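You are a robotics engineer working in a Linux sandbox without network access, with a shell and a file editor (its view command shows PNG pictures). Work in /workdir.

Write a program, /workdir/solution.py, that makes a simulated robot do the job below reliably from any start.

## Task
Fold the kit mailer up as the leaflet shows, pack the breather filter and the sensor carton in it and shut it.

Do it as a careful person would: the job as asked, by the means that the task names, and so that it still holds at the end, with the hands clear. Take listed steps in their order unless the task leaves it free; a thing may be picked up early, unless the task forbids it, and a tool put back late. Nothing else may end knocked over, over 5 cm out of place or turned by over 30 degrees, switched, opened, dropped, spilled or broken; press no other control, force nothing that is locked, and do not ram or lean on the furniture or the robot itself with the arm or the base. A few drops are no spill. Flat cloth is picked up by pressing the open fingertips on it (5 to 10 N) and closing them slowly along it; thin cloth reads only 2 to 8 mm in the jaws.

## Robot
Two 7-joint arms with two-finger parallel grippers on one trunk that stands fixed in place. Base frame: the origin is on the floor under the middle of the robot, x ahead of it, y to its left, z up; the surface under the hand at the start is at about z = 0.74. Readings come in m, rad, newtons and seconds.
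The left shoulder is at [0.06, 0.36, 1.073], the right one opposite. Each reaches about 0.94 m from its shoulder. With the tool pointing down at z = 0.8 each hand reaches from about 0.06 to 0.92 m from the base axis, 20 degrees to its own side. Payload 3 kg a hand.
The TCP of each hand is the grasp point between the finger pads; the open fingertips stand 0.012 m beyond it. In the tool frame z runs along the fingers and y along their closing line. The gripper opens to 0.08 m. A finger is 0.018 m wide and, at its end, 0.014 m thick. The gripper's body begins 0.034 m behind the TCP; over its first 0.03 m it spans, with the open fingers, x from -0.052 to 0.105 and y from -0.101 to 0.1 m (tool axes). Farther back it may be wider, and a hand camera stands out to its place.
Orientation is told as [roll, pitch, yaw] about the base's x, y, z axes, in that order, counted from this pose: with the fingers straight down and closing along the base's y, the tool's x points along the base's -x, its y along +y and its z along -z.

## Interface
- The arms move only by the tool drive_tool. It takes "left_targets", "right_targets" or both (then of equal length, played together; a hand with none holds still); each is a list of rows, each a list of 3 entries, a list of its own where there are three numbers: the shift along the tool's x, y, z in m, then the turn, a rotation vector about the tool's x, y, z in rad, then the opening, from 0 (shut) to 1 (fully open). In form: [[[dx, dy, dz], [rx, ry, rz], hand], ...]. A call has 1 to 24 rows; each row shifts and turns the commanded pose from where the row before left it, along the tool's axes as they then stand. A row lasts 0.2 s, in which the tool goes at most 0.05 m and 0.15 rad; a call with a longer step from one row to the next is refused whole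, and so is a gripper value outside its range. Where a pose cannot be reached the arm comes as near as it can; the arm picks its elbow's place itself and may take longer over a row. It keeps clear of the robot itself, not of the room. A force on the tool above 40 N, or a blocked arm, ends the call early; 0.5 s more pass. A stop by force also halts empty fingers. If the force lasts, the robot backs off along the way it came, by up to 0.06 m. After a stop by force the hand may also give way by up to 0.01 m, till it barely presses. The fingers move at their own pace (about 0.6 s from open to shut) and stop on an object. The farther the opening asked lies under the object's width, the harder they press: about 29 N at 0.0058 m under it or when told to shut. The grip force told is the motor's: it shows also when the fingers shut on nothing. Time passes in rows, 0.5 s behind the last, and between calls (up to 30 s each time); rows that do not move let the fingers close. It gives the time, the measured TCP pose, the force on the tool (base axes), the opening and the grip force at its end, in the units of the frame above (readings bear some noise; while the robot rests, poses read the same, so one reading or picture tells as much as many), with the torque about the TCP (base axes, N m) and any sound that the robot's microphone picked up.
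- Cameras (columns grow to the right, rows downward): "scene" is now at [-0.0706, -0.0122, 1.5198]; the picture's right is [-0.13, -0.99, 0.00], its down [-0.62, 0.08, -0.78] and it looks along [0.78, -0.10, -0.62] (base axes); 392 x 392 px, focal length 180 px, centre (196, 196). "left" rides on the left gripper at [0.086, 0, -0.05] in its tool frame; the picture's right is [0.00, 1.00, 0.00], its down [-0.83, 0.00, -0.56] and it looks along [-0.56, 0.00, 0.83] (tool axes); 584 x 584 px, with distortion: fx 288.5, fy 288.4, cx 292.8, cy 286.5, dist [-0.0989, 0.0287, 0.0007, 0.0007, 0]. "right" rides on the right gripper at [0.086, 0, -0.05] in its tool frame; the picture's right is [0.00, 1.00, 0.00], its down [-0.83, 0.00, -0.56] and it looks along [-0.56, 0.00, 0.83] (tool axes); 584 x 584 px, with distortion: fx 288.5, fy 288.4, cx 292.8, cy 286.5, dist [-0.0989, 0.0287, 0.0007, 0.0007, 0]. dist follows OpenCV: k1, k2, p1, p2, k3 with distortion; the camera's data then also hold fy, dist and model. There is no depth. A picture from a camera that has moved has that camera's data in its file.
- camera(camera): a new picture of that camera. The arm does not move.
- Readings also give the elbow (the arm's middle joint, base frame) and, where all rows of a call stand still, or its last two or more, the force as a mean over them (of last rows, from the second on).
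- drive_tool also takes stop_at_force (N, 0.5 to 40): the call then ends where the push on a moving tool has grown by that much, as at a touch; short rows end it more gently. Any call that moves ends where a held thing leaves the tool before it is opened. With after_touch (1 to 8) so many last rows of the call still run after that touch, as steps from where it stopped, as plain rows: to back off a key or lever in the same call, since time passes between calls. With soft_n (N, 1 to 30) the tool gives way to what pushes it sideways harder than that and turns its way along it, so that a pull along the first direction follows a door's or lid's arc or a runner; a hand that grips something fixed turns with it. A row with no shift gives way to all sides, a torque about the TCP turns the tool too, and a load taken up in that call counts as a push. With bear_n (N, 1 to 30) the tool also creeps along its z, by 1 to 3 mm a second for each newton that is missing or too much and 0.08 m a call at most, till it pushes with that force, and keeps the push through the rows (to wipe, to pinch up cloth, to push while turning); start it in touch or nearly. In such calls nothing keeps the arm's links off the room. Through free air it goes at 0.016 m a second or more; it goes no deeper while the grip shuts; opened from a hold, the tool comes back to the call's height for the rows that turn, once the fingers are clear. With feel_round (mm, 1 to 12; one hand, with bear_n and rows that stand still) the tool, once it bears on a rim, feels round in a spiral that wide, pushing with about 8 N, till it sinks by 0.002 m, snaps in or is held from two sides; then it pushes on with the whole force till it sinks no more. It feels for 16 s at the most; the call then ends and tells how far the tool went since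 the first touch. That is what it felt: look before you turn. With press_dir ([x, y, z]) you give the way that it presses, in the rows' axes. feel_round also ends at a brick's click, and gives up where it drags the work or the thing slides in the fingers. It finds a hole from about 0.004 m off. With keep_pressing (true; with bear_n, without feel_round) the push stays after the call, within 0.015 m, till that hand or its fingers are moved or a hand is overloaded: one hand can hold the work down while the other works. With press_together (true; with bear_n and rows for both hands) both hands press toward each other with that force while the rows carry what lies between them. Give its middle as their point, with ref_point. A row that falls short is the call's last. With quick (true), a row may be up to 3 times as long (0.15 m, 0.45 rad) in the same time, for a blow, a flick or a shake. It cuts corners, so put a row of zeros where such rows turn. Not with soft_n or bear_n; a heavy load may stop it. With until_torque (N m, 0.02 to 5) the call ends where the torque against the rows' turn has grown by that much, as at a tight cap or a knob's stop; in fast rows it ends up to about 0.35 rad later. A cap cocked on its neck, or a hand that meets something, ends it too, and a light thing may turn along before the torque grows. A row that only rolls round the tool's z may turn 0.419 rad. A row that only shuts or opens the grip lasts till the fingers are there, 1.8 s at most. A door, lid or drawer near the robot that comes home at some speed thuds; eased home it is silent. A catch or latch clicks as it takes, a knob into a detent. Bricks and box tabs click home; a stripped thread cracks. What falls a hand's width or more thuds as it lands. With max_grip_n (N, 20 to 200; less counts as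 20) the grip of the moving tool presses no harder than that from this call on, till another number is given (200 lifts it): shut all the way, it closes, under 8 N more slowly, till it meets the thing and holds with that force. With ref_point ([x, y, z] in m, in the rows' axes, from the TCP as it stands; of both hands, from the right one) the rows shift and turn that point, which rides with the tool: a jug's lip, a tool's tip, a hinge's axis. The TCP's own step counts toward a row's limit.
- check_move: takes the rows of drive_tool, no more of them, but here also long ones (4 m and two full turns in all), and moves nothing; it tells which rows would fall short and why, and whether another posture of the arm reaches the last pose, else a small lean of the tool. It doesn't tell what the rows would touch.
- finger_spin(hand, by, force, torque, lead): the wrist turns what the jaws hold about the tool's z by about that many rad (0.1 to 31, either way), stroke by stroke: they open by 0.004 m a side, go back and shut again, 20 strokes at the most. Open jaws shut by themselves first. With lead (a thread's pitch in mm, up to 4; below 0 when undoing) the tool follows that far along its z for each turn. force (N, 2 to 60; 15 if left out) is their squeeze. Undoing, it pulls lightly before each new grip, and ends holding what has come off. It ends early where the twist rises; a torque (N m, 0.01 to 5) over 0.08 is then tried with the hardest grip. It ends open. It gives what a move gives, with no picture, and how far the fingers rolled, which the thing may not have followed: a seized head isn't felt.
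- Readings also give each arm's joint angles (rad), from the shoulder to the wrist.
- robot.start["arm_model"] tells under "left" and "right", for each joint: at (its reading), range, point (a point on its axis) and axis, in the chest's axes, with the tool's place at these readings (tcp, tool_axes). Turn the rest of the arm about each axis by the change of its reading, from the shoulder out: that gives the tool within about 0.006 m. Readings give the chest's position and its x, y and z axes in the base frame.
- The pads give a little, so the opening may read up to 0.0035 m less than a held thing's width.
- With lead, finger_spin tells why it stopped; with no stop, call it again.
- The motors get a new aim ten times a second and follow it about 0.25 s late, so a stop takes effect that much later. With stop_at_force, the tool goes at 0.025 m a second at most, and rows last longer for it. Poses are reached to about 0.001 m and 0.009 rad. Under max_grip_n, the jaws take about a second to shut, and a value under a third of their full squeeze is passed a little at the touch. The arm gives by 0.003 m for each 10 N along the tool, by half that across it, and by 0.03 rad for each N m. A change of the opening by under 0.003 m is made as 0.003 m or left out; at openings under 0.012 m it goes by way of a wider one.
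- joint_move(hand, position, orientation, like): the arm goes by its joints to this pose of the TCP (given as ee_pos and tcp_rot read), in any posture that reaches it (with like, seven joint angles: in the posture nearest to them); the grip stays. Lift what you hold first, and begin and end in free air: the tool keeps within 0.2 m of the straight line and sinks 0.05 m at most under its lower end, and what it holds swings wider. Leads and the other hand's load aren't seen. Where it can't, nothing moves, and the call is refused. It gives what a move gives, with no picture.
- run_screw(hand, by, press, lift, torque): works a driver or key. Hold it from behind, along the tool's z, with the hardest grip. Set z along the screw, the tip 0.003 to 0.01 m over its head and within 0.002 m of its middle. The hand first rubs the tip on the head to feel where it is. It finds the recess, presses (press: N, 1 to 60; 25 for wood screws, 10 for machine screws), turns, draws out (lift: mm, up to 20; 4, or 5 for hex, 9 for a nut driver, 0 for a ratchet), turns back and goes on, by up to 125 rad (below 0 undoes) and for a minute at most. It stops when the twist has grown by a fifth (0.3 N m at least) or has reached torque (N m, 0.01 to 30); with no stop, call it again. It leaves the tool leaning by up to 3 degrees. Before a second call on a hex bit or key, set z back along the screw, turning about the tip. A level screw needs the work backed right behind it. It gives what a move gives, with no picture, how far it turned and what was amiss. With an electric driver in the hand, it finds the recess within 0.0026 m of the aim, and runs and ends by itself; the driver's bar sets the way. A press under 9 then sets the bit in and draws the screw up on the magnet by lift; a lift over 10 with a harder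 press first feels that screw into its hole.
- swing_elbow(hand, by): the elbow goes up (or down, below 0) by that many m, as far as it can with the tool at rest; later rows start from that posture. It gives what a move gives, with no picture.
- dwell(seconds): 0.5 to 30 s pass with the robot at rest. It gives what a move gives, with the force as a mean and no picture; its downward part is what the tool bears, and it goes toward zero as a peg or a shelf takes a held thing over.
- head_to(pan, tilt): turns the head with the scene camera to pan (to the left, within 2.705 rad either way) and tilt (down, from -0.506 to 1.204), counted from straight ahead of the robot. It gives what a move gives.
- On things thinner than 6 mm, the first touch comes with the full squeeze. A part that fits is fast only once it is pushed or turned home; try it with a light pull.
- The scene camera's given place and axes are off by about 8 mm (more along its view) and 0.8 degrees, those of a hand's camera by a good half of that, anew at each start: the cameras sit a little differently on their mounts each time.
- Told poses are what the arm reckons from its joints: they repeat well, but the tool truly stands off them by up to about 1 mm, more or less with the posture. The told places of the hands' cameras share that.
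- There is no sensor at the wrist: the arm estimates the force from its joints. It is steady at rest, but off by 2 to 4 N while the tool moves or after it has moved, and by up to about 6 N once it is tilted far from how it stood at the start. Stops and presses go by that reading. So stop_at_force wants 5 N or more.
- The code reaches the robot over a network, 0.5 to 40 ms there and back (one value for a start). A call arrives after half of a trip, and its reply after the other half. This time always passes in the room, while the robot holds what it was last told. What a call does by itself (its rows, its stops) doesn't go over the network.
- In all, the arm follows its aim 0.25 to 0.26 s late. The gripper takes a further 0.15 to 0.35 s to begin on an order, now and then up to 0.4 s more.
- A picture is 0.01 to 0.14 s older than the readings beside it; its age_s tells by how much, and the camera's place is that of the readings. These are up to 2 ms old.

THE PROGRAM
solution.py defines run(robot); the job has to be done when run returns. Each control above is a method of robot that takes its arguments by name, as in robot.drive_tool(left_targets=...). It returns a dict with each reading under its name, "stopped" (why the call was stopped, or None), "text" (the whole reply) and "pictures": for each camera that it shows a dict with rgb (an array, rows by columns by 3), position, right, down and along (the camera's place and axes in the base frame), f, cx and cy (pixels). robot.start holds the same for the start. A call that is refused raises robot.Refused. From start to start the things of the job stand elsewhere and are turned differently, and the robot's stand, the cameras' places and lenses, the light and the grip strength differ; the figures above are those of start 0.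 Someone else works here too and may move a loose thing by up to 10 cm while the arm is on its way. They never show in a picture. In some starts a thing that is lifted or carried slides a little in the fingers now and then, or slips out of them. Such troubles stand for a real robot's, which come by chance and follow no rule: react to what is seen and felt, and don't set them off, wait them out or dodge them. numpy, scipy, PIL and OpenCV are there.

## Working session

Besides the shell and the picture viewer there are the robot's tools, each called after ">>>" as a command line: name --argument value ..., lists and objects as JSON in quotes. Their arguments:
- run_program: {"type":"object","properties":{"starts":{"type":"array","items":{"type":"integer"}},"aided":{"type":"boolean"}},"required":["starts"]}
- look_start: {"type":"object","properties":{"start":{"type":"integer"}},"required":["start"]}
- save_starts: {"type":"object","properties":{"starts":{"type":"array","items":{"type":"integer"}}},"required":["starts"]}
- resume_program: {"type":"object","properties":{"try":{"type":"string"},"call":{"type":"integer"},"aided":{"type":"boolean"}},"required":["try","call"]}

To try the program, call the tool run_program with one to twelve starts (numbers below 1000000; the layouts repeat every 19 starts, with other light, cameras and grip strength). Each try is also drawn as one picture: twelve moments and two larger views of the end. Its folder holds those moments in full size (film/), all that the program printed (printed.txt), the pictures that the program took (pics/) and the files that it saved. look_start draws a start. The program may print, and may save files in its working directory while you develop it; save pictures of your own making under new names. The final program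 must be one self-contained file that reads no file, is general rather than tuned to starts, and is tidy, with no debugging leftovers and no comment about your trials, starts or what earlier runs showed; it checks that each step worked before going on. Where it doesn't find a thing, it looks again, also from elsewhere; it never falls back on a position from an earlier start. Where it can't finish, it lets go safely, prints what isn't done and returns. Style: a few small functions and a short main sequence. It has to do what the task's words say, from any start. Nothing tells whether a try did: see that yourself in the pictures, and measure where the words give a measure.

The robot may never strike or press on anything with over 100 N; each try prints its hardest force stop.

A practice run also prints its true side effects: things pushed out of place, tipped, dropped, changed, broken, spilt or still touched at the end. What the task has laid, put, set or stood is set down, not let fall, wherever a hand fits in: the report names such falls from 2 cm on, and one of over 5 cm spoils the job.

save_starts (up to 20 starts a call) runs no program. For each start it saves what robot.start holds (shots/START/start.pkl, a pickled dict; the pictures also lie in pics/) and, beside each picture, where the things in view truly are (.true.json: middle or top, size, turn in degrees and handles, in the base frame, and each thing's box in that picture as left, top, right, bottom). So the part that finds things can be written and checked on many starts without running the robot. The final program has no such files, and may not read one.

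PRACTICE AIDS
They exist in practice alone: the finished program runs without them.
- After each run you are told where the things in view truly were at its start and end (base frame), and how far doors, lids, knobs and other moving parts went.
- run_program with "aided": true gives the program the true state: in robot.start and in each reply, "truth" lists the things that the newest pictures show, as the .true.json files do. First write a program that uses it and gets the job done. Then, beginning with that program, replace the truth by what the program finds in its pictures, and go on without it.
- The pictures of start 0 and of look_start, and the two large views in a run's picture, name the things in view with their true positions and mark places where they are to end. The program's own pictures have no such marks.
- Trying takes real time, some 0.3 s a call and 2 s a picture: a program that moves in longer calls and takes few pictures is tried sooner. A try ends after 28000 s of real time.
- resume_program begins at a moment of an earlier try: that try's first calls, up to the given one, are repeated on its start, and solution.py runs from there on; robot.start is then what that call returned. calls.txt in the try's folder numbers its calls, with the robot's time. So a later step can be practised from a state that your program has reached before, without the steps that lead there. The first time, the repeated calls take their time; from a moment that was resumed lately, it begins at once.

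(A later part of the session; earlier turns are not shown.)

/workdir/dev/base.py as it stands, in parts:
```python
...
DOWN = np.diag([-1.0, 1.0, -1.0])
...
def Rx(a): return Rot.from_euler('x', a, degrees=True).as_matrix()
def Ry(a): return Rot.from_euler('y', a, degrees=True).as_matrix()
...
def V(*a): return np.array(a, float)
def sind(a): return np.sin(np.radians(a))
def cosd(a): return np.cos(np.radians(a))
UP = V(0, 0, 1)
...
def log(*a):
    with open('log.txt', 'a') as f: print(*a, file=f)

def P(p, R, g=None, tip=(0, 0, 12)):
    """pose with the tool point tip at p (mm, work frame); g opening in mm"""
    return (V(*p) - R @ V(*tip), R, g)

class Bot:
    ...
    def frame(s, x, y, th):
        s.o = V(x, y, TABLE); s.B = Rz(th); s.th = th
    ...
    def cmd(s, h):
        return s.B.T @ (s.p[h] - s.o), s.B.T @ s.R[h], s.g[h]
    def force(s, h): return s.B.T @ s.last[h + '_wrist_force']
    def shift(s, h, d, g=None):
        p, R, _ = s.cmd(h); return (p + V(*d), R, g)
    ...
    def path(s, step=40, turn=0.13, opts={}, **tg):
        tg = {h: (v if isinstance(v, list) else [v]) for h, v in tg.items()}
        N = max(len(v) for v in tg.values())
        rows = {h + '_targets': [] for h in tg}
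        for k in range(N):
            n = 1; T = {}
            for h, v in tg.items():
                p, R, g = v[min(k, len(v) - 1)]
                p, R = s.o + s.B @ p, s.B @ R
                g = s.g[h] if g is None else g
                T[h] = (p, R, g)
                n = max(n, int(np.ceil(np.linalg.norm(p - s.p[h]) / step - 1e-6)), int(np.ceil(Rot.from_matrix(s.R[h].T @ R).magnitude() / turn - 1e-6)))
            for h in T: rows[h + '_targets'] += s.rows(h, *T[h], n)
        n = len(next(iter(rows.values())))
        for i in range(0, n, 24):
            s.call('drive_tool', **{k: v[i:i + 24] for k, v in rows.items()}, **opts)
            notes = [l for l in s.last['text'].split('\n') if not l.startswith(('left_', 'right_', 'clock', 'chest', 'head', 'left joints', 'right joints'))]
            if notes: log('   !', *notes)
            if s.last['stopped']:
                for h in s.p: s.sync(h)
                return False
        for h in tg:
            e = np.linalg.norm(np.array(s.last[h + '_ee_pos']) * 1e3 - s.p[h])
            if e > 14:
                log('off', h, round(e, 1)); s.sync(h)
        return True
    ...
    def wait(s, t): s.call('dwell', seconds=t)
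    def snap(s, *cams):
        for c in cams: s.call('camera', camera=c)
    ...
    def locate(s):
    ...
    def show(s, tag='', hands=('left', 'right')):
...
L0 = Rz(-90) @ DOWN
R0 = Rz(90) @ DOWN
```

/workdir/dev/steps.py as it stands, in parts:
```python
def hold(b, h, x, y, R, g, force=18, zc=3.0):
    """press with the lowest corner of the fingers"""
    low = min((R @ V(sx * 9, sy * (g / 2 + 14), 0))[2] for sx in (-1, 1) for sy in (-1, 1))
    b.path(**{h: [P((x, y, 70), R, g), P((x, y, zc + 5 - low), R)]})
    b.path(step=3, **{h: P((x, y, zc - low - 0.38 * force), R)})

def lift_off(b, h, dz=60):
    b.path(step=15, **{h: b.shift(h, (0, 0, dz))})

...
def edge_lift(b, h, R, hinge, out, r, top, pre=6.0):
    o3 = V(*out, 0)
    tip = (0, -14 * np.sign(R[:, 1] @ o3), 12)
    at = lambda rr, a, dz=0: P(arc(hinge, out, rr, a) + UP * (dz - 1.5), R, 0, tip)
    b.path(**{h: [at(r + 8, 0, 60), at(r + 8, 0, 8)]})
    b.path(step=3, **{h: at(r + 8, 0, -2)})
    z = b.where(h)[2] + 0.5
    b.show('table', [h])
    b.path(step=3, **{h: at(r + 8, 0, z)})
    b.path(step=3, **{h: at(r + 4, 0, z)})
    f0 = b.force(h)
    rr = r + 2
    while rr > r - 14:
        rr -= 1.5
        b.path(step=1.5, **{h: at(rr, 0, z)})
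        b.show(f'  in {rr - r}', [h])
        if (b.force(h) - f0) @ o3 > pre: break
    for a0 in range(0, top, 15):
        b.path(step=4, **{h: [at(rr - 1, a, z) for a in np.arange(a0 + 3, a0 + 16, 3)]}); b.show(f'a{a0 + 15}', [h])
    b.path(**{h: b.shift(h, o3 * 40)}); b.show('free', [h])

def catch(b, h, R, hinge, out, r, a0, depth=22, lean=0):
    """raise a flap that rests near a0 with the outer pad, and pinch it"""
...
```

```bash
cd /workdir; cat > dev/e5.py <<'E'
def drag(b, to, force, step, R=R0, n=3):
    b.snap('scene'); b.locate()
    hold(b, 'right', 10, 0, R, 80, force)
    a = V(b.o[0], b.o[1], b.th)
    for k in range(1, n + 1):
        b.frame(*(a + (V(*to) - a) * k / n))
        b.path(step=step, turn=step / 100, right=P((10, 0, 3 - 0.38 * force), R)); b.show('drag', ['right'])
    lift_off(b, 'right', 30)

def run(robot):
    b = Bot(robot); b.snap('scene'); b.locate()
    b.path(left=P((100, 300, 200), L0, 0), right=P((0, -100, 150), R0, 80))
    drag(b, (440, 50, -3), 8, 10)
    drag(b, (440, -40, -3), 8, 10)
    drag(b, (440, 20, -3), 25, 2)
    drag(b, (440, 20, 12), 12, 5)
    b.snap('scene'); b.locate()
    hold(b, 'right', -30, -50, DOWN, 80, 22)
    b.snap('scene'); b.show('held')
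    edge_lift(b, 'left', L0, (259, 40), (1, 0), 56.5, 60)
    b.snap('scene')
    catch(b, 'left', L0, (259, 40), (1, 0), 56.5, 20)
    b.snap('scene')
E
cat dev/base.py dev/steps.py dev/e5.py > solution.py
```

```text
(no output)
```

>>> run_program --starts '[0]' --aided true

```text
start 0: the program ran to its end; ended at 61 s after 52 calls; force stops 1, the hardest at 57 N; side effects: none; picture: runs/016_start0/film.png
truly, at the start (base frame, m): kit mailer middle [0.53, 0.05, 0.741], turned -93.0 degrees; breather filter middle [0.686, 0.25, 0.76], turned 163.0 degrees; kit mailer inside top [0.534, 0.05, 0.743], turned -93.0 degrees; sensor carton middle [0.662, -0.178, 0.754], turned 0.0 degrees; kit mailer right back ear middle [0.62, -0.089, 0.741], turned to 0.0 degrees (shut 90.0, open 0.0); kit mailer right inner wall middle [0.519, -0.159, 0.741], turned to 0.0 degrees (shut 90.0, open 0.0); kit mailer right wall top middle [0.521, -0.124, 0.741], turned to 0.0 degrees (shut 90.0, open 0.0); kit mailer right lid wing middle [0.72, -0.08, 0.741], turned to 0.0 degrees (shut 90.0, open 0.0); kit mailer right outer wall middle [0.523, -0.09, 0.741], turned to 0.0 degrees (shut 90.0, open 0.0); kit mailer left front ear middle [0.44, 0.19, 0.741], turned to -0.0 degrees (shut 90.0, open 0.0); kit mailer left outer wall middle [0.537, 0.19, 0.741], turned to 0.0 degrees (shut 90.0, open 0.0); kit mailer left wall top middle [0.538, 0.225, 0.741], turned to 0.0 degrees (shut 90.0, open 0.0); kit mailer left inner wall middle [0.54, 0.259, 0.741], turned to 0.0 degrees (shut 90.0, open 0.0); kit mailer back wall middle [0.628, 0.045, 0.741], turned to -0.0 degrees (shut 90.0, open 0.0); kit mailer right front ear middle [0.426, -0.08, 0.741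], turned to -0.0 degrees (shut 90.0, open 0.0); kit mailer lid middle [0.724, 0.041, 0.741], turned to -0.0 degrees (shut 90.0, open 0.0)
truly, at the end (base frame, m): kit mailer middle [0.436, 0.018, 0.742], turned -91.0 degrees; breather filter middle [0.686, 0.25, 0.76], turned 163.0 degrees; kit mailer inside top [0.44, 0.018, 0.743], turned -91.0 degrees; sensor carton middle [0.662, -0.186, 0.754], turned 1.0 degrees; kit mailer tuck flap middle [0.723, 0.012, 0.742], turned to 1.1 degrees (shut 90.0, open 0.0); kit mailer front wall middle [0.338, 0.02, 0.742], turned to 0.1 degrees (shut 90.0, open 0.0); kit mailer right outer wall middle [0.433, -0.122, 0.742], turned to 0.0 degrees (shut 90.0, open 0.0); kit mailer lid middle [0.631, 0.014, 0.742], turned to -0.1 degrees (shut 90.0, open 0.0); kit mailer right front ear middle [0.337, -0.115, 0.742], turned to 0.0 degrees (shut 90.0, open 0.0); kit mailer left lid wing middle [0.635, 0.134, 0.742], turned to 0.0 degrees (shut 90.0, open 0.0); kit mailer right wall top middle [0.433, -0.157, 0.742], turned to -0.0 degrees (shut 90.0, open 0.0); kit mailer back wall middle [0.534, 0.016, 0.742], turned to 0.0 degrees (shut 90.0, open 0.0); kit mailer right back ear middle [0.53, -0.119, 0.742], turned to 0.0 degrees (shut 90.0, open 0.0); kit mailer right inner wall middle [0.432, -0.191, 0.742], turned to -0.0 degrees (shut 90.0, open 0.0); kit mailer right lid wing middle [0.63, -0.107, 0.742], turned to 0.0 degrees (shut 90.0, open 0.0); kit mailer left outer wall middle [0.439, 0.158, 0.742], turned to 0.1 degrees (shut 90.0, open 0.0)
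truly, parts that move: kit mailer right back ear turns from 90 (shut) to 0 (open) degrees: 0 at the start, 0 to 0 on the way, 0 at the end; kit mailer right inner wall turns from 90 (shut) to 0 (open) degrees: 0 at the start, 0 to 0 on the way, -0 at the end; kit mailer right wall top turns from 90 (shut) to 0 (open) degrees: 0 at the start, 0 to 0 on the way, -0 at the end; kit mailer right lid wing turns from 90 (shut) to 0 (open) degrees: 0 at the start, 0 to 0 on the way, 0 at the end; kit mailer right outer wall turns from 90 (shut) to 0 (open) degrees: 0 at the start, 0 to 0 on the way, 0 at the end; kit mailer left front ear turns from 90 (shut) to 0 (open) degrees: -0 at the start, -0 to -0 on the way, 0 at the end; kit mailer left outer wall turns from 90 (shut) to 0 (open) degrees: 0 at the start, 0 to 0.1 on the way, 0.1 at the end; kit mailer left wall top turns from 90 (shut) to 0 (open) degrees: 0 at the start, 0 to 0 on the way, 0 at the end
```

```bash
cd /workdir; cat $(ls -d runs/* | tail -1)/log.txt
```

```text
located [529.7  50.1] -2.9
located [529.6  50. ] -2.8
6/7s drag  | [14.  2.  1.] -0 t0 | r [11.7  0.6  3.4] F[ 1. -0.  6.]
7/8s drag  | [27.  2.  1.] -0 t0 | r [11.7  0.4  3.4] F[ 2. -1.  6.]
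8/9s drag  | [38.  4.  1.] 0 t0 | r [11.7  1.1  3.3] F[2. 0. 7.]
located [477.4  51.6] -2.9
13/14s drag  | [ 5. 10.  1.] 1 t0 | r [11.2  2.2  3.4] F[-0.  3.  8.]
14/15s drag  | [ 8. 17.  1.] 2 t0 | r [11.8  1.6  3.2] F[-2.  1. 10.]
15/16s drag  | [12. 26.  1.] 4 t0 | r [12.2  1.9  3.4] F[-0.  2.  9.]
located [452.8 -15.8] 1.0
20/22s drag  | [ 3. -2.  1.] 0 t0 | r [14.2 -1.1  3.2] F[ 1. -9. 22.]
21/24s drag  | [ 5. -3.  1.] 1 t0 | r [14.4 -0.8  3.2] F[  2. -10.  24.]
22/26s drag  | [ 6. -3.  1.] 1 t0 | r [14.3  0.4  3.2] F[-0. -8. 23.]
located [445.2  17. ] -2.0
27/30s drag  | [ 2. -0.  1.] -5 t0 | r [12.7  1.4  3.2] F[ 0. -3. 10.]
28/31s drag  | [ 3. -1.  1.] -9 t0 | r [13.2  1.7  3.3] F[-0.  0. 10.]
29/32s drag  | [ 3. -3.  1.] -13 t0 | r [12.9  1.4  3.2] F[ 1. -1.  9.]
located [443.8  17.4] -1.5
34/38s held  | [0. 1. 1.] 1 t0 | l [191.9 332.4 200. ] F[-0.  0.  0.] | r [-29.2 -49.3   3.2] F[-5. -6. 22.]
36/42s table  | [0. 1. 1.] 1 t0 | l [337.4  39.7   0.6] F[-3.  1.  6.]
39/45s   in 0.5  | [0. 1. 1.] 1 t0 | l [329.5  39.8   0.7] F[-0. -0.  0.]
40/46s   in -1.0  | [0. 1. 1.] 1 t0 | l [329.3  39.8   1.2] F[ 4. -1. -1.]
41/47s   in -2.5  | [0. 1. 1.] 1 t0 | l [328.8  40.5   1.8] F[ 6. -1. -2.]
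42/48s a15 lid=3 | [0. 1. 1.] 1 t0 | l [327.7  41.6  16.6] F[11.  1. -1.]
43/50s a30 bw=2 lid=6 | [0. 2. 1.] 1 t0 | l [324.7  43.   30.9] F[15.  2.  0.]
   ! stops so far: 1, the hardest at 57 N stopped in row 3 (right hand): the force on the tool passed its limit at 57 N (the readings are from after the stop); the commanded pose is now the measured one
44/51s a45  | [-8.  0.  2.] 1 t0 | l [321.7  42.1  34.4] F[-0. -1.  1.]
   ! stops so far: 1, the hardest at 57 N
45/53s a60  | [-8.  0.  1.] 1 t0 | l [300.5  41.5  47.3] F[ 0. -1. -2.]
   ! stops so far: 1, the hardest at 57 N
46/54s free  | [-8.  0.  1.] 1 t0 | l [340.3  40.8  47.7] F[-0. -1. -1.]
   ! stops so far: 1, the hardest at 57 N
   ! stops so far: 1, the hardest at 57 N
49/59s up  | [-8.  0.  1.] 1 t0 | l [251.   41.5  36.8] F[ 1. -0. -0.]
   ! stops so far: 1, the hardest at 57 N
   ! stops so far: 1, the hardest at 57 N
51/61s pinched  | [-8.  0.  2.] 1 t0 | l [259.8  41.5  36.4] F[-1. -0.  0.] | r [-29.6 -48.1   3.4] F[-0. -0. -1.]
0.0 22.8
```

```bash
cd /workdir; python3 - <<'E'
s=open('dev/base.py').read()
s=s.replace("'left joints', 'right joints'))]","'left joints', 'right joints', 'stops so far'))]\n            if s.last['stopped']: notes.append(s.last['stopped'])")
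open('dev/base.py','w').write(s)
s=open('dev/steps.py').read()
s=s.replace("""        b.show(f'  in {rr - r}', [h])
        if (b.force(h) - f0) @ o3 > pre: break
""","""        if (b.force(h) - f0) @ o3 > pre: break
    b.show(f'  in {rr - r}', [h])
""")
s=s.replace("""    b.path(**{h: b.shift(h, o3 * 40)}); b.show('free', [h])""","""    b.wait(2)
    b.path(**{h: b.shift(h, o3 * 40 + UP * 15)}); b.show('free', [h])""")
open('dev/steps.py','w').write(s)
E
cat > dev/e5.py <<'E'
def run(robot):
    b = Bot(robot); b.snap('scene'); b.locate()
    b.path(left=P((45, 100, 150), Rx(-20) @ L0, 80), right=P((-100, -100, 150), R0, 0))
    hold(b, 'left', 45, 55, Rx(-20) @ L0, 80, 20); b.snap('scene'); b.show('held')
    edge_lift(b, 'right', R0, (-66.4, -45), (-1, 0), 63, 60)
    catch(b, 'right', R0, (-66.4, -45), (-1, 0), 63, 20)
    b.snap('scene')
    lift_off(b, 'left', 100)
    b.path(left=P((150, 250, 200), L0, 0))
    grip = b.cmd('right')
    b.path(right=b.shift('right', (0, 0, 4)))
    b.frame(450, 30, 12)
    b.path(step=20, turn=0.06, right=(grip[0] + V(0, 0, 4), grip[1], 0))
    b.path(right=grip); b.snap('scene'); b.show('carried')
    b.grip('right', 50); b.show('released')
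    lift_off(b, 'right', 80); b.show('up')
    hold(b, 'right', 185, -55, Rx(20) @ R0, 80, 20); b.snap('scene'); b.show('held')
    edge_lift(b, 'left', L0, (259, 50), (1, 0), 56.5, 60)
    catch(b, 'left', L0, (259, 50), (1, 0), 56.5, 20)
    b.snap('scene')
E
cat dev/base.py dev/steps.py dev/e5.py > solution.py
```

```text
(no output)
```

>>> run_program --starts '[0]' --aided true

```text
start 0: the program ran to its end; ended at 76 s after 63 calls; force stops 0; side effects: sk box is still touched; sk box back is still touched; sk box lid is still touched; picture: runs/017_start0/film.png
truly, at the start (base frame, m): kit mailer middle [0.53, 0.05, 0.741], turned -93.0 degrees; breather filter middle [0.686, 0.25, 0.76], turned 163.0 degrees; kit mailer inside top [0.534, 0.05, 0.743], turned -93.0 degrees; sensor carton middle [0.662, -0.178, 0.754], turned 0.0 degrees; kit mailer right back ear middle [0.62, -0.089, 0.741], turned to 0.0 degrees (shut 90.0, open 0.0); kit mailer right inner wall middle [0.519, -0.159, 0.741], turned to 0.0 degrees (shut 90.0, open 0.0); kit mailer right wall top middle [0.521, -0.124, 0.741], turned to 0.0 degrees (shut 90.0, open 0.0); kit mailer right lid wing middle [0.72, -0.08, 0.741], turned to 0.0 degrees (shut 90.0, open 0.0); kit mailer right outer wall middle [0.523, -0.09, 0.741], turned to 0.0 degrees (shut 90.0, open 0.0); kit mailer left front ear middle [0.44, 0.19, 0.741], turned to -0.0 degrees (shut 90.0, open 0.0); kit mailer left outer wall middle [0.537, 0.19, 0.741], turned to 0.0 degrees (shut 90.0, open 0.0); kit mailer left wall top middle [0.538, 0.225, 0.741], turned to 0.0 degrees (shut 90.0, open 0.0); kit mailer left inner wall middle [0.54, 0.259, 0.741], turned to 0.0 degrees (shut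 90.0, open 0.0); kit mailer back wall middle [0.628, 0.045, 0.741], turned to -0.0 degrees (shut 90.0, open 0.0); kit mailer right front ear middle [0.426, -0.08, 0.741], turned to -0.0 degrees (shut 90.0, open 0.0); kit mailer lid middle [0.724, 0.041, 0.741], turned to -0.0 degrees (shut 90.0, open 0.0)
truly, at the end (base frame, m): kit mailer middle [0.535, 0.051, 0.742], turned -91.0 degrees; breather filter middle [0.686, 0.25, 0.76], turned 163.0 degrees; kit mailer inside top [0.539, 0.051, 0.743], turned -91.0 degrees; sensor carton middle [0.662, -0.178, 0.754], turned 0.0 degrees; kit mailer back wall middle [0.633, 0.049, 0.741], turned to -0.0 degrees (shut 90.0, open 0.0); kit mailer left lid wing middle [0.734, 0.167, 0.742], turned to 0.0 degrees (shut 90.0, open 0.0); kit mailer left back ear middle [0.635, 0.184, 0.742], turned to 0.0 degrees (shut 90.0, open 0.0); kit mailer lid middle [0.729, 0.047, 0.741], turned to 0.0 degrees (shut 90.0, open 0.0); kit mailer right back ear middle [0.629, -0.086, 0.742], turned to 0.0 degrees (shut 90.0, open 0.0); kit mailer right lid wing middle [0.728, -0.074, 0.742], turned to 0.0 degrees (shut 90.0, open 0.0); kit mailer right outer wall middle [0.532, -0.089, 0.742], turned to 0.0 degrees (shut 90.0, open 0.0); kit mailer tuck flap middle [0.822, 0.044, 0.742], turned to 0.0 degrees (shut 90.0, open 0.0); kit mailer left outer wall middle [0.538, 0.191, 0.742], turned to 0.0 degrees (shut 90.0, open 0.0); kit mailer right wall top middle [0.531, -0.124, 0.742], turned to -0.0 degrees (shut 90.0, open 0.0); kit mailer left wall top middle [0.539, 0.226, 0.742], turned to -0.0 degrees (shut 90.0, open 0.0); kit mailer left inner wall middle [0.54, 0.26, 0.742], turned to -0.0 degrees (shut 90.0, open 0.0)
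truly, parts that move: kit mailer right back ear turns from 90 (shut) to 0 (open) degrees: 0 at the start, 0 to 0 on the way, 0 at the end; kit mailer right inner wall turns from 90 (shut) to 0 (open) degrees: 0 at the start, 0 to 0 on the way, -0 at the end; kit mailer right wall top turns from 90 (shut) to 0 (open) degrees: 0 at the start, 0 to 0 on the way, -0 at the end; kit mailer right lid wing turns from 90 (shut) to 0 (open) degrees: 0 at the start, 0 to 0 on the way, 0 at the end; kit mailer right outer wall turns from 90 (shut) to 0 (open) degrees: 0 at the start, 0 to 0 on the way, 0 at the end; kit mailer left front ear turns from 90 (shut) to 0 (open) degrees: -0 at the start, -0 to -0 on the way, 0 at the end; kit mailer left outer wall turns from 90 (shut) to 0 (open) degrees: 0 at the start, 0 to 0 on the way, 0 at the end; kit mailer left wall top turns from 90 (shut) to 0 (open) degrees: 0 at the start, 0 to 0 on the way, -0 at the end
```

```bash
cd /workdir; cat $(ls -d runs/* | tail -1)/log.txt
```

```text
located [529.7  50.1] -2.9
5/6s held  | [ 0. -0.  1.] -0 t0 | l [45.3 54.8  6. ] F[-5.  1. 19.] | r [-99.9 -99.8 150.1] F[-0.  1. -0.]
7/9s table  | [ 0. -0.  1.] -0 t0 | r [-151.5  -44.3    0.3] F[-2. -2.  6.]
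15/16s   in -7.0  | [3. 1. 1.] 1 t0 | r [-138.7  -45.4    1. ] F[-7. -3.  2.]
16/17s a15 fw=11 | [5. 1. 1.] 1 t0 | r [-135.2  -46.3   13. ] F[-6. -3. -3.]
17/18s a30 fw=2 | [6. 1. 1.] 2 t0 | r [-127.3  -44.4   28.7] F[-1.  0. -1.]
18/20s a45 fw=2 | [6. 1. 1.] 2 t0 | r [-118.2  -44.9   40. ] F[ 0. -0. -1.]
19/22s a60 fw=2 | [6. 1. 1.] 2 t0 | r [-107.5  -44.8   49.1] F[-2. -1. -0.]
21/25s free fw=2 | [6. 1. 1.] 2 t0 | r [-147.   -45.2   63.1] F[ 1.  1. -0.]
   ! right hand out of reach, approached as far as the arm can: row 2 (row 2: the arm would meet the other arm; short by 0.011 m and 0.0 rad)
off right 67.1
   ! right hand out of reach, approached as far as the arm can: row 13 (row 13: the arm would meet the other arm; short by 0.004 m and 0.0 rad)
off right 33.2
23/29s up fw=2 | [6. 1. 1.] 2 t0 | r [-78.7 -44.7  16.6] F[-1.  0. -0.]
off right 28.0
25/33s pinched fw=2 | [6. 1. 1.] 2 t0 | l [48.4 56.1  6.2] F[ 3.  1. 16.] | r [-78.2 -44.6  17.1] F[-1. -0.  0.]
0.0 23.2
32/39s carried fw=2 | [87.  3.  2.] -13 t0 | l [291.  206.2 199.6] F[ 0. -1. -0.] | r [-78.5 -45.1  16.9] F[-0.  1.  1.]
33/40s released fw=2 | [87.  3.  2.] -13 t0 | l [291.  206.2 199.6] F[ 0. -1.  0.] | r [-78.6 -44.9  16.9] F[0. 1. 1.]
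34/42s up fw=2 | [87.  3.  2.] -13 t0 | l [291.1 206.2 199.5] F[-0. -1.  0.] | r [-78.  -45.8  96.8] F[-1. -0. -0.]
37/46s held fw=2 | [88.  3.  2.] -13 t0 | l [290.6 206.4 199.9] F[-1. -1.  0.] | r [185.7 -54.1   6.1] F[-4. -1. 18.]
39/49s table fw=2 | [88.  3.  2.] -13 t0 | l [337.8  49.7   3.6] F[-4.  1.  7.]
52/60s   in -14.5 fw=2 | [88.  3.  2.] -13 t0 | l [314.9  49.6   4.4] F[-0. -1.  0.]
53/61s a15 fw=2 | [88.  3.  2.] -13 t0 | l [312.1  50.4  14.5] F[-1. -1.  0.]
54/63s a30 fw=2 | [88.  3.  2.] -13 t0 | l [308.3  50.   24.4] F[0. 0. 0.]
55/64s a45 fw=2 | [88.  3.  2.] -13 t0 | l [301.3  50.   32.9] F[ 1. -1. -0.]
56/66s a60 fw=2 | [88.  3.  2.] -13 t0 | l [293.2  50.   40. ] F[-0. -0. -0.]
58/69s free fw=2 | [88.  3.  2.] -13 t0 | l [332.8  49.9  54.7] F[-1. -1. -0.]
60/74s up  | [88.  3.  2.] -13 t0 | l [250.5  50.6  35.5] F[-1. -1.  0.]
62/76s pinched  | [88.  3.  2.] -13 t0 | l [258.6  49.8  35.9] F[-1. -1. -1.] | r [185.9 -54.2   6.1] F[-4. -1. 18.]
0.0 21.3
```

```bash
cd /workdir; cat > dev/e6.py <<'E'
import re
def probe(b, h, start, end, R):
    keep = (b.p[h].copy(), b.R[h].copy(), b.g[h])
    rows = []
    for q in (start, end):
        p, R_, _ = P(q, R, 0)
        rows += b.rows(h, b.o + b.B @ p, b.B @ R_, b.g[h], 1)
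    b.p[h], b.R[h], b.g[h] = keep
    r = b.r.check_move(**{h + '_targets': rows})
    return r
def run(robot):
    b = Bot(robot); b.frame(450, 0, 0)
    b.path(left=P((0, 60, 150), L0, 0), right=P((0, -250, 150), R0, 0))
    r = probe(b, 'right', (0, -250, 150), (0, 60, 150), R0)
    log({k: v for k, v in r.items()})
    def short(r):
        m = re.findall(r'row (\d+)[^;]*?(other arm|stretched|itself|[a-z ]+); short by ([\d.]+) m', r['text'])
        return m if m else r['text'][:200]
    for name, R in (('R0', R0), ('y0', DOWN)):
        for dx in (0, -60, -120, -180):
            for dz in (0, 40, 80, -60):
                log(name, dx, dz, short(probe(b, 'right', (dx, -250, 150 + dz), (dx, 60, 150 + dz), R)))
E
cat dev/base.py dev/steps.py dev/e6.py > solution.py
```

```text
(no output)
```

>>> run_program --starts '[0]' --aided true

```text
start 0: the program ran to its end; ended at 3 s after 34 calls; force stops 0; side effects: none; picture: runs/018_start0/film.png
truly, at the start (base frame, m): kit mailer middle [0.53, 0.05, 0.741], turned -93.0 degrees; breather filter middle [0.686, 0.25, 0.76], turned 163.0 degrees; kit mailer inside top [0.534, 0.05, 0.743], turned -93.0 degrees; sensor carton middle [0.662, -0.178, 0.754], turned 0.0 degrees; kit mailer right back ear middle [0.62, -0.089, 0.741], turned to 0.0 degrees (shut 90.0, open 0.0); kit mailer right inner wall middle [0.519, -0.159, 0.741], turned to 0.0 degrees (shut 90.0, open 0.0); kit mailer right wall top middle [0.521, -0.124, 0.741], turned to 0.0 degrees (shut 90.0, open 0.0); kit mailer right lid wing middle [0.72, -0.08, 0.741], turned to 0.0 degrees (shut 90.0, open 0.0); kit mailer right outer wall middle [0.523, -0.09, 0.741], turned to 0.0 degrees (shut 90.0, open 0.0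); kit mailer left front ear middle [0.44, 0.19, 0.741], turned to -0.0 degrees (shut 90.0, open 0.0); kit mailer left outer wall middle [0.537, 0.19, 0.741], turned to 0.0 degrees (shut 90.0, open 0.0); kit mailer left wall top middle [0.538, 0.225, 0.741], turned to 0.0 degrees (shut 90.0, open 0.0); kit mailer left inner wall middle [0.54, 0.259, 0.741], turned to 0.0 degrees (shut 90.0, open 0.0); kit mailer back wall middle [0.628, 0.045, 0.741], turned to -0.0 degrees (shut 90.0, open 0.0); kit mailer right front ear middle [0.426, -0.08, 0.741], turned to -0.0 degrees (shut 90.0, open 0.0); kit mailer lid middle [0.724, 0.041, 0.741], turned to -0.0 degrees (shut 90.0, open 0.0)
truly, at the end (base frame, m): kit mailer middle [0.53, 0.05, 0.741], turned -93.0 degrees; breather filter middle [0.686, 0.25, 0.76], turned 163.0 degrees; kit mailer inside top [0.534, 0.05, 0.743], turned -93.0 degrees; sensor carton middle [0.662, -0.178, 0.754], turned 0.0 degrees; kit mailer front wall middle [0.432, 0.055, 0.741], turned to 0.0 degrees (shut 90.0, open 0.0); kit mailer right inner wall middle [0.519, -0.159, 0.741], turned to 0.0 degrees (shut 90.0, open 0.0); kit mailer left front ear middle [0.44, 0.19, 0.741], turned to -0.0 degrees (shut 90.0, open 0.0); kit mailer right front ear middle [0.426, -0.08, 0.741], turned to -0.0 degrees (shut 90.0, open 0.0); kit mailer right wall top middle [0.521, -0.124, 0.741], turned to 0.0 degrees (shut 90.0, open 0.0); kit mailer left outer wall middle [0.537, 0.19, 0.741], turned to 0.0 degrees (shut 90.0, open 0.0); kit mailer right outer wall middle [0.523, -0.09, 0.741], turned to 0.0 degrees (shut 90.0, open 0.0); kit mailer back wall middle [0.628, 0.045, 0.741], turned to -0.0 degrees (shut 90.0, open 0.0); kit mailer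 left wall top middle [0.538, 0.225, 0.741], turned to 0.0 degrees (shut 90.0, open 0.0); kit mailer left inner wall middle [0.54, 0.259, 0.741], turned to 0.0 degrees (shut 90.0, open 0.0); kit mailer left back ear middle [0.633, 0.18, 0.741], turned to 0.0 degrees (shut 90.0, open 0.0); kit mailer right back ear middle [0.62, -0.089, 0.741], turned to 0.0 degrees (shut 90.0, open 0.0)
truly, parts that move: kit mailer right back ear turns from 90 (shut) to 0 (open) degrees: 0 at the start, 0 to 0 on the way, 0 at the end; kit mailer right inner wall turns from 90 (shut) to 0 (open) degrees: 0 at the start, 0 to 0 on the way, 0 at the end; kit mailer right wall top turns from 90 (shut) to 0 (open) degrees: 0 at the start, 0 to 0 on the way, 0 at the end; kit mailer right lid wing turns from 90 (shut) to 0 (open) degrees: 0 at the start, 0 to 0 on the way, 0 at the end; kit mailer right outer wall turns from 90 (shut) to 0 (open) degrees: 0 at the start, 0 to 0 on the way, 0 at the end; kit mailer left front ear turns from 90 (shut) to 0 (open) degrees: -0 at the start, -0 to -0 on the way, -0 at the end; kit mailer left outer wall turns from 90 (shut) to 0 (open) degrees: 0 at the start, 0 to 0 on the way, 0 at the end; kit mailer left wall top turns from 90 (shut) to 0 (open) degrees: 0 at the start, 0 to 0 on the way, 0 at the end
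```

```bash
cd /workdir; cat $(ls -d runs/* | tail -1)/log.txt | cut -c1-900
```

```text
{'stopped': None, 'text': 'right hand would fall short: row 2 (row 2: the arm would meet the other arm; short by 0.098 m and 0.0 rad; no clear posture reaches the last pose from here)', 'right hand would fall short': 'row 2 (row 2: the arm would meet the other arm; short by 0.098 m and 0.0 rad; no clear posture reaches the last pose from here)', 'truth': [{'name': 'kit mailer', 'centre': [0.53, 0.05, 0.741], 'size': [0.216, 0.133, 0.003], 'yaw': -93.0, 'tilt': 0, 'foot_top_z': [0.74, 0.743]}, {'name': 'breather filter', 'centre': [0.686, 0.25, 0.76], 'size': [0.048, 0.048, 0.04], 'yaw': 163.0, 'tilt': 0, 'foot_top_z': [0.74, 0.78]}, {'name': 'kit mailer inside', 'top': [0.534, 0.05, 0.743], 'size': [0.172, 0.106], 'yaw': -93.0}, {'name': 'sensor carton', 'centre': [0.662, -0.178, 0.754], 'size': [0.08, 0.045, 0.028], 'yaw': 0.0, 'tilt': 0, 'foot_top_z': [0.74, 0.768]}, {'name': 'kit mail
R0 0 0 [('2', ' the arm would meet the other arm', '0.098')]
R0 0 40 [('2', ' the arm would meet the other arm', '0.097')]
R0 0 80 [('2', ' the arm would meet the other arm', '0.1')]
R0 0 -60 [('2', ' the arm would meet the other arm', '0.091')]
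R0 -60 0 [('2', ' the arm would meet the other arm', '0.087')]
R0 -60 40 [('2', ' the arm would meet the other arm', '0.089')]
R0 -60 80 [('2', ' the arm would meet the other arm', '0.089')]
R0 -60 -60 [('2', ' the arm would meet the other arm', '0.083')]
R0 -120 0 [('2', ' the arm would meet the other arm', '0.108')]
R0 -120 40 [('2', ' the arm would meet the other arm', '0.108')]
R0 -120 80 [('2', ' the arm would meet the other arm', '0.108')]
R0 -120 -60 [('2', ' the arm would meet the other arm', '0.1')]
R0 -180 0 right hand would fall short: row 1, 2 (row 1: joint 2, 4 at its end (1 is at the shoulder); short by 0.019 m and 0.0 rad; no clear posture reaches the last pose from here; it does with the tool turned
R0 -180 40 right hand would fall short: row 1, 2 (row 1: joint 2, 4 at its end (1 is at the shoulder); short by 0.007 m and 0.0 rad; no clear posture reaches the last pose from here)
R0 -180 80 [('2', ' the arm would meet the other arm', '0.097')]
R0 -180 -60 right hand would fall short: row 1, 2 (row 1: joint 4 at its end (1 is at the shoulder); short by 0.028 m and 0.0 rad; no clear posture reaches the last pose from here; it does with the tool turned by
y0 0 0 [('2', ' the arm would meet the other arm', '0.1')]
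y0 0 40 [('2', ' the arm would meet the other arm', '0.148')]
y0 0 80 [('2', ' the arm would meet the other arm', '0.152')]
y0 0 -60 [('2', ' the arm would meet the other arm', '0.091')]
y0 -60 0 [('2', ' the arm would meet the other arm', '0.087')]
y0 -60 40 [('2', ' the arm would meet the other arm', '0.089')]
y0 -60 80 [('2', ' the arm would meet the other arm', '0.119')]
y0 -60 -60 [('2', ' the arm would meet the other arm', '0.083')]
y0 -120 0 [('2', ' the arm would meet the other arm', '0.107')]
y0 -120 40 [('2', ' the arm would meet the other arm', '0.133')]
y0 -120 80 [('2', ' the arm would meet the other arm', '0.163')]
y0 -120 -60 [('2', ' the arm would meet the other arm', '0.101')]
y0 -180 0 right hand would fall short: row 1, 2 (row 1: joint 2, 4 at its end (1 is at the shoulder); short by 0.018 m and 0.14 rad; no clear posture reaches the last pose from here; it does with the tool turne
y0 -180 40 right hand would fall short: row 1, 2 (row 1: joint 2, 4 at its end (1 is at the shoulder); short by 0.006 m and 0.035 rad; no clear posture reaches the last pose from here; it does with the tool turn
y0 -180 80 [('2', ' the arm would meet the other arm', '0.118')]
y0 -180 -60 right hand would fall short: row 1, 2 (row 1: joint 4 at its end (1 is at the shoulder); short by 0.023 m and 0.175 rad; no clear posture reaches the last pose from here; it does with the tool turned 
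```

```bash
cd /workdir; cat > dev/e6.py <<'E'
import re
def probe(b, h, pts, R):
    keep = (b.p[h].copy(), b.R[h].copy(), b.g[h])
    rows = []
    for q in pts:
        p, R_, _ = P(q, R, 0)
        rows += b.rows(h, b.o + b.B @ p, b.B @ R_, b.g[h], 1)
    b.p[h], b.R[h], b.g[h] = keep
    t = b.r.check_move(**{h + '_targets': rows})['text']
    m = re.findall(r'row (\d+): ([^;]*); short by ([\d.]+) m', t)
    if not m: return 'ok'
    return f"r{m[0][0]}{'' if 'other' in m[0][1] else '?'}:{pts[-1][0] - float(m[0][2]) * 1e3:.0f}"
def run(robot):
    b = Bot(robot); b.frame(500, 0, 0)
    b.path(left=P((0, 100, 150), L0, 80), right=P((-50, -250, 150), R0, 0))
    for name, R in (('L0', L0), ('L0t15', Rx(-15) @ L0), ('L0t28', Rx(-28) @ L0), ('y0', DOWN), ('y0a30', Ry(30) @ DOWN), ('y0a50', Ry(50) @ DOWN)):
        for Y in (0, 50):
            b.path(left=P((45, Y, 25), R, 80))
            log(name, Y, np.round(b.last['left_joint angles'], 2), [(y, probe(b, 'right', [(-200, -150, 100), (-200, y, 40), (-50, y, 40)], R0)) for y in (0, -25, -50, -75)])
E
cat dev/base.py dev/steps.py dev/e6.py > solution.py
```

```text
(no output)
```

>>> run_program --starts '[0]' --aided true

```text
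start 0: the program ran to its end; ended at 18 s after 61 calls; force stops 0; side effects: none; picture: runs/019_start0/film.png
truly, at the start (base frame, m): kit mailer middle [0.53, 0.05, 0.741], turned -93.0 degrees; breather filter middle [0.686, 0.25, 0.76], turned 163.0 degrees; kit mailer inside top [0.534, 0.05, 0.743], turned -93.0 degrees; sensor carton middle [0.662, -0.178, 0.754], turned 0.0 degrees; kit mailer right back ear middle [0.62, -0.089, 0.741], turned to 0.0 degrees (shut 90.0, open 0.0); kit mailer right inner wall middle [0.519, -0.159, 0.741], turned to 0.0 degrees (shut 90.0, open 0.0); kit mailer right wall top middle [0.521, -0.124, 0.741], turned to 0.0 degrees (shut 90.0, open 0.0); kit mailer right lid wing middle [0.72, -0.08, 0.741], turned to 0.0 degrees (shut 90.0, open 0.0); kit mailer right outer wall middle [0.523, -0.09, 0.741], turned to 0.0 degrees (shut 90.0, open 0.0); kit mailer left front ear middle [0.44, 0.19, 0.741], turned to -0.0 degrees (shut 90.0, open 0.0); kit mailer left outer wall middle [0.537, 0.19, 0.741], turned to 0.0 degrees (shut 90.0, open 0.0); kit mailer left wall top middle [0.538, 0.225, 0.741], turned to 0.0 degrees (shut 90.0, open 0.0); kit mailer left inner wall middle [0.54, 0.259, 0.741], turned to 0.0 degrees (shut 90.0, open 0.0); kit mailer back wall middle [0.628, 0.045, 0.741], turned to -0.0 degrees (shut 90.0, open 0.0); kit mailer right front ear middle [0.426, -0.08, 0.741], turned to -0.0 degrees (shut 90.0, open 0.0); kit mailer lid middle [0.724, 0.041, 0.741], turned to -0.0 degrees (shut 90.0, open 0.0)
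truly, at the end (base frame, m): kit mailer middle [0.53, 0.05, 0.741], turned -93.0 degrees; breather filter middle [0.686, 0.25, 0.76], turned 163.0 degrees; kit mailer inside top [0.534, 0.05, 0.743], turned -93.0 degrees; sensor carton middle [0.662, -0.178, 0.754], turned 0.0 degrees; kit mailer back wall middle [0.628, 0.045, 0.741], turned to -0.0 degrees (shut 90.0, open 0.0); kit mailer front wall middle [0.432, 0.055, 0.741], turned to 0.0 degrees (shut 90.0, open 0.0); kit mailer left outer wall middle [0.537, 0.19, 0.741], turned to 0.0 degrees (shut 90.0, open 0.0); kit mailer right outer wall middle [0.523, -0.09, 0.741], turned to 0.0 degrees (shut 90.0, open 0.0); kit mailer left back ear middle [0.633, 0.18, 0.741], turned to 0.0 degrees (shut 90.0, open 0.0); kit mailer right back ear middle [0.62, -0.089, 0.741], turned to 0.0 degrees (shut 90.0, open 0.0); kit mailer lid middle [0.724, 0.041, 0.741], turned to -0.0 degrees (shut 90.0, open 0.0); kit mailer left wall top middle [0.538, 0.225, 0.741], turned to 0.0 degrees (shut 90.0, open 0.0); kit mailer right wall top middle [0.521, -0.124, 0.741], turned to 0.0 degrees (shut 90.0, open 0.0); kit mailer left front ear middle [0.44, 0.19, 0.741], turned to -0.0 degrees (shut 90.0, open 0.0); kit mailer right front ear middle [0.426, -0.08, 0.741], turned to -0.0 degrees (shut 90.0, open 0.0); kit mailer right inner wall middle [0.519, -0.159, 0.741], turned to 0.0 degrees (shut 90.0, open 0.0)
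truly, parts that move: kit mailer right back ear turns from 90 (shut) to 0 (open) degrees: 0 at the start, 0 to 0 on the way, 0 at the end; kit mailer right inner wall turns from 90 (shut) to 0 (open) degrees: 0 at the start, 0 to 0 on the way, 0 at the end; kit mailer right wall top turns from 90 (shut) to 0 (open) degrees: 0 at the start, 0 to 0 on the way, 0 at the end; kit mailer right lid wing turns from 90 (shut) to 0 (open) degrees: 0 at the start, 0 to 0 on the way, 0 at the end; kit mailer right outer wall turns from 90 (shut) to 0 (open) degrees: 0 at the start, 0 to 0 on the way, 0 at the end; kit mailer left front ear turns from 90 (shut) to 0 (open) degrees: -0 at the start, -0 to -0 on the way, -0 at the end; kit mailer left outer wall turns from 90 (shut) to 0 (open) degrees: 0 at the start, 0 to 0 on the way, 0 at the end; kit mailer left wall top turns from 90 (shut) to 0 (open) degrees: 0 at the start, 0 to 0 on the way, 0 at the end
```

```bash
cd /workdir; cat $(ls -d runs/* | tail -1)/log.txt | cut -c1-300
```

```text
L0 0 [ 0.48  0.65  0.15  1.98 -0.18  0.53 -0.81] [(0, 'r3:-177'), (-25, 'r3:-170'), (-50, 'r3:-155'), (-75, 'r3:-134')]
L0 50 [ 0.41  0.59  0.15  2.1  -0.18  0.47 -0.87] [(0, 'r3:-161'), (-25, 'r3:-140'), (-50, 'r3:-101'), (-75, 'ok')]
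L0t15 0 [ 0.21  0.67  0.38  2.09 -0.02  0.3  -1.05] [(0, 'r3:-165'), (-25, 'r3:-154'), (-50, 'r3:-127'), (-75, 'ok')]
L0t15 50 [ 0.09  0.62  0.42  2.19 -0.01  0.26 -1.14] [(0, 'r3:-136'), (-25, 'r3:-90'), (-50, 'ok'), (-75, 'ok')]
L0t28 0 [-0.1   0.78  0.66  2.15  0.06  0.14 -1.28] [(0, 'r3:-145'), (-25, 'r3:-119'), (-50, 'ok'), (-75, 'ok')]
L0t28 50 [-0.24  0.75  0.7   2.23  0.09  0.14 -1.38] [(0, 'r3:-80'), (-25, 'ok'), (-50, 'ok'), (-75, 'ok')]
y0 0 [ 0.94  0.67 -0.3   1.97  0.35  0.55  0.41] [(0, 'r3:-192'), (-25, 'r3:-192'), (-50, 'r3:-184'), (-75, 'r3:-165')]
y0 50 [ 0.88  0.61 -0.29  2.09  0.36  0.49  0.32] [(0, 'r3:-184'), (-25, 'r3:-171'), (-50, 'r3:-149'), (-75, 'r3:-121')]
y0a30 0 [ 0.69  0.87 -0.16  1.51  0.41  1.26  0.33] [(0, 'r3:-74'), (-25, 'r3:-74'), (-50, 'r3:-65'), (-75, 'ok')]
y0a30 50 [ 0.65  0.8  -0.18  1.64  0.4   1.22  0.26] [(0, 'r3:-66'), (-25, 'r3:-55'), (-50, 'ok'), (-75, 'ok')]
y0a50 0 [ 0.54  1.16 -0.08  1.03  0.44  1.76  0.38] [(0, 'ok'), (-25, 'ok'), (-50, 'ok'), (-75, 'ok')]
y0a50 50 [ 0.51  1.06 -0.1   1.21  0.41  1.7   0.29] [(0, 'ok'), (-25, 'ok'), (-50, 'ok'), (-75, 'ok')]
```

```bash
cd /workdir; python3 - <<'E'
s=open('dev/steps.py').read()
i=s.index('def hold'); j=s.index('def lift_off')
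s=s[:i]+'''def hold(b, h, x, y, R, g, force=18, zc=3.0, side=(0, 0)):
    """press with the lowest corner of the fingers"""
    low = min((R @ V(sx * 9, sy * (g / 2 + 14), 0))[2] for sx in (-1, 1) for sy in (-1, 1))
    b.path(**{h: [P((x, y, 70), R, g), P((x, y, zc + 5 - low), R)]})
    f0 = b.force(h)
    b.path(step=3, **{h: P((x, y, zc - low - 0.25 * force), R)})
    for _ in range(2):
        e = b.force(h) - f0 - V(*side, force)
        b.path(step=3, **{h: b.shift(h, np.clip(e * V(.35, .35, .33), -4, 4))})
        b.show('hold', [h])

'''+s[j:]
i=s.index('    for a0 in range(0, top, 15)'); j=s.index('    b.wait(2)')
s=s[:i]+'''    a = 0
    while a < top:
        b.path(step=3, **{h: [at(rr, a + 4, z), at(rr, a + 8, z)]}); a += 8
        f = b.force(h) - f0
        fr, ft = f @ (o3 * cosd(a) + UP * sind(a)), f @ (o3 * sind(a) - UP * cosd(a))
        b.show(f'a{a} rr{rr - r:.1f} fr{fr:.1f} ft{ft:.1f}', [h])
        if fr < 2: break
        rr -= np.clip((pre + 1 - fr) * 0.5, -1.5, 2)
'''+s[j:]
s=s.replace("while rr > r - 14","while rr > r - 18").replace("""        rr -= 1.5
""","""        rr -= 2
""")
open('dev/steps.py','w').write(s)
E
cat > dev/e5.py <<'E'
def run(robot):
    b = Bot(robot); b.snap('scene'); b.locate()
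    RH = Ry(38) @ DOWN
    b.path(left=P((15, 50, 150), RH, 80), right=P((-150, -120, 150), R0, 0))
    hold(b, 'left', 15, -10, RH, 80, 28, side=(3, 0)); b.snap('scene'); b.show('held')
    edge_lift(b, 'right', R0, (-66.4, -28), (-1, 0), 63, 56, 12)
    catch(b, 'right', R0, (-66.4, -75), (-1, 0), 63, 20)
    b.snap('scene')
E
cat dev/base.py dev/steps.py dev/e5.py > solution.py
```

```text
(no output)
```

>>> run_program --starts '[0]' --aided true

```text
start 0: the program ran to its end; ended at 35 s after 29 calls; force stops 0; side effects: sk box is still touched; sk box front is still touched; picture: runs/020_start0/film.png
truly, at the start (base frame, m): kit mailer middle [0.53, 0.05, 0.741], turned -93.0 degrees; breather filter middle [0.686, 0.25, 0.76], turned 163.0 degrees; kit mailer inside top [0.534, 0.05, 0.743], turned -93.0 degrees; sensor carton middle [0.662, -0.178, 0.754], turned 0.0 degrees; kit mailer right back ear middle [0.62, -0.089, 0.741], turned to 0.0 degrees (shut 90.0, open 0.0); kit mailer right inner wall middle [0.519, -0.159, 0.741], turned to 0.0 degrees (shut 90.0, open 0.0); kit mailer right wall top middle [0.521, -0.124, 0.741], turned to 0.0 degrees (shut 90.0, open 0.0); kit mailer right lid wing middle [0.72, -0.08, 0.741], turned to 0.0 degrees (shut 90.0, open 0.0); kit mailer right outer wall middle [0.523, -0.09, 0.741], turned to 0.0 degrees (shut 90.0, open 0.0); kit mailer left front ear middle [0.44, 0.19, 0.741], turned to -0.0 degrees (shut 90.0, open 0.0); kit mailer left outer wall middle [0.537, 0.19, 0.741], turned to 0.0 degrees (shut 90.0, open 0.0); kit mailer left wall top middle [0.538, 0.225, 0.741], turned to 0.0 degrees (shut 90.0, open 0.0); kit mailer left inner wall middle [0.54, 0.259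, 0.741], turned to 0.0 degrees (shut 90.0, open 0.0); kit mailer back wall middle [0.628, 0.045, 0.741], turned to -0.0 degrees (shut 90.0, open 0.0); kit mailer right front ear middle [0.426, -0.08, 0.741], turned to -0.0 degrees (shut 90.0, open 0.0); kit mailer lid middle [0.724, 0.041, 0.741], turned to -0.0 degrees (shut 90.0, open 0.0)
truly, at the end (base frame, m): kit mailer middle [0.538, 0.05, 0.741], turned -92.0 degrees; breather filter middle [0.686, 0.25, 0.76], turned 163.0 degrees; kit mailer inside top [0.542, 0.05, 0.743], turned -92.0 degrees; sensor carton middle [0.662, -0.178, 0.754], turned 0.0 degrees; kit mailer right front ear middle [0.465, -0.083, 0.772], turned to -0.0 degrees (shut 90.0, open 0.0); kit mailer front wall middle [0.468, 0.052, 0.773], turned to 83.2 degrees (shut 90.0, open 0.0); kit mailer back wall middle [0.636, 0.048, 0.742], turned to 0.0 degrees (shut 90.0, open 0.0); kit mailer right outer wall middle [0.535, -0.09, 0.742], turned to 0.0 degrees (shut 90.0, open 0.0); kit mailer right wall top middle [0.534, -0.125, 0.742], turned to -0.0 degrees (shut 90.0, open 0.0); kit mailer right back ear middle [0.631, -0.087, 0.742], turned to 0.1 degrees (shut 90.0, open 0.0); kit mailer left outer wall middle [0.542, 0.19, 0.742], turned to 0.0 degrees (shut 90.0, open 0.0); kit mailer right inner wall middle [0.533, -0.159, 0.742], turned to -0.0 degrees (shut 90.0, open 0.0); kit mailer left back ear middle [0.638, 0.182, 0.742], turned to 0.1 degrees (shut 90.0, open 0.0); kit mailer left front ear middle [0.472, 0.187, 0.772], turned to 0.0 degrees (shut 90.0, open 0.0); kit mailer lid middle [0.733, 0.045, 0.742], turned to -0.0 degrees (shut 90.0, open 0.0); kit mailer left wall top middle [0.543, 0.225, 0.742], turned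 to -0.0 degrees (shut 90.0, open 0.0)
truly, parts that move: kit mailer right back ear turns from 90 (shut) to 0 (open) degrees: 0 at the start, 0 to 0.1 on the way, 0.1 at the end; kit mailer right inner wall turns from 90 (shut) to 0 (open) degrees: 0 at the start, 0 to 0 on the way, -0 at the end; kit mailer right wall top turns from 90 (shut) to 0 (open) degrees: 0 at the start, 0 to 0 on the way, -0 at the end; kit mailer right lid wing turns from 90 (shut) to 0 (open) degrees: 0 at the start, 0 to 0 on the way, 0 at the end; kit mailer right outer wall turns from 90 (shut) to 0 (open) degrees: 0 at the start, 0 to 0.1 on the way, 0 at the end; kit mailer left front ear turns from 90 (shut) to 0 (open) degrees: -0 at the start, -0 to -0 on the way, 0 at the end; kit mailer left outer wall turns from 90 (shut) to 0 (open) degrees: 0 at the start, 0 to 0 on the way, 0 at the end; kit mailer left wall top turns from 90 (shut) to 0 (open) degrees: 0 at the start, 0 to 0 on the way, -0 at the end
```

```bash
cd /workdir; cat $(ls -d runs/* | tail -1)/log.txt | cut -c1-300
```

```text
located [529.7  50.1] -2.9
5/7s hold  | [ 0. -0.  1.] -0 t0 | l [15.1 -9.6  8.5] F[-2.  0. 23.]
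6/8s hold  | [ 0. -0.  1.] -0 t0 | l [15.1 -9.6  8.5] F[ 1.  0. 26.]
7/8s held  | [ 0. -0.  1.] -0 t0 | l [15.1 -9.6  8.5] F[ 1.  0. 26.] | r [-150.4 -119.4  150.2] F[ 1.  0. -1.]
9/10s table  | [ 0. -0.  1.] -0 t0 | r [-150.8  -27.8    0.4] F[ 0. -1.  5.]
15/16s   in -6  | [ 0. -0.  1.] -0 t0 | r [-141.7  -27.5    1.5] F[-12.  -2.   4.]
16/17s a8 rr-6.0 fr9.7 ft2.9 fw=5 | [ 1. -0.  1.] -0 t0 | r [-140.4  -27.8    7.4] F[-9. -0. -1.]
17/18s a16 rr-7.7 fr12.7 ft6.1 fw=12 | [ 1. -0.  1.] -0 t0 | r [-138.4  -28.    14.9] F[-13.  -0.  -2.]
18/20s a24 rr-7.8 fr10.5 ft8.3 fw=18 | [2. 0. 1.] -0 t0 | r [-135.7  -28.    21.3] F[-12.  -1.  -2.]
19/21s a32 rr-9.1 fr12.0 ft6.4 fw=26 | [4. 0. 1.] 1 t0 | r [-130.7  -28.3   29. ] F[-13.  -1.   2.]
20/22s a40 rr-9.6 fr13.0 ft7.8 fw=32 | [4. 0. 1.] 1 t0 | r [-126.6  -28.3   35.1] F[-14.  -3.   3.]
21/24s a48 rr-9.6 fr3.5 ft4.0 fw=12 | [4. 0. 1.] 1 t0 | r [-117.3  -27.5   41.1] F[-5.  1.  1.]
22/25s a56 rr-11.6 fr6.7 ft12.4 fw=12 | [4. 0. 1.] 1 t0 | r [-113.4  -27.5   41.6] F[-13.  -1.  -1.]
24/28s free fw=12 | [4. 0. 1.] 1 t0 | r [-148.6  -28.1   58.6] F[ 1. -0. -0.]
26/33s up fw=76 | [10.  1.  1.] 2 t0 | r [-59.7 -74.   44.8] F[-5. -0.  6.]
28/35s pinched fw=83 | [8. 0. 1.] 1 t0 | l [17.  -9.4  8.6] F[ 4.  0. 24.] | r [-62.6 -73.6  46.7] F[5. 1. 5.]
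0.0034 29.1
```

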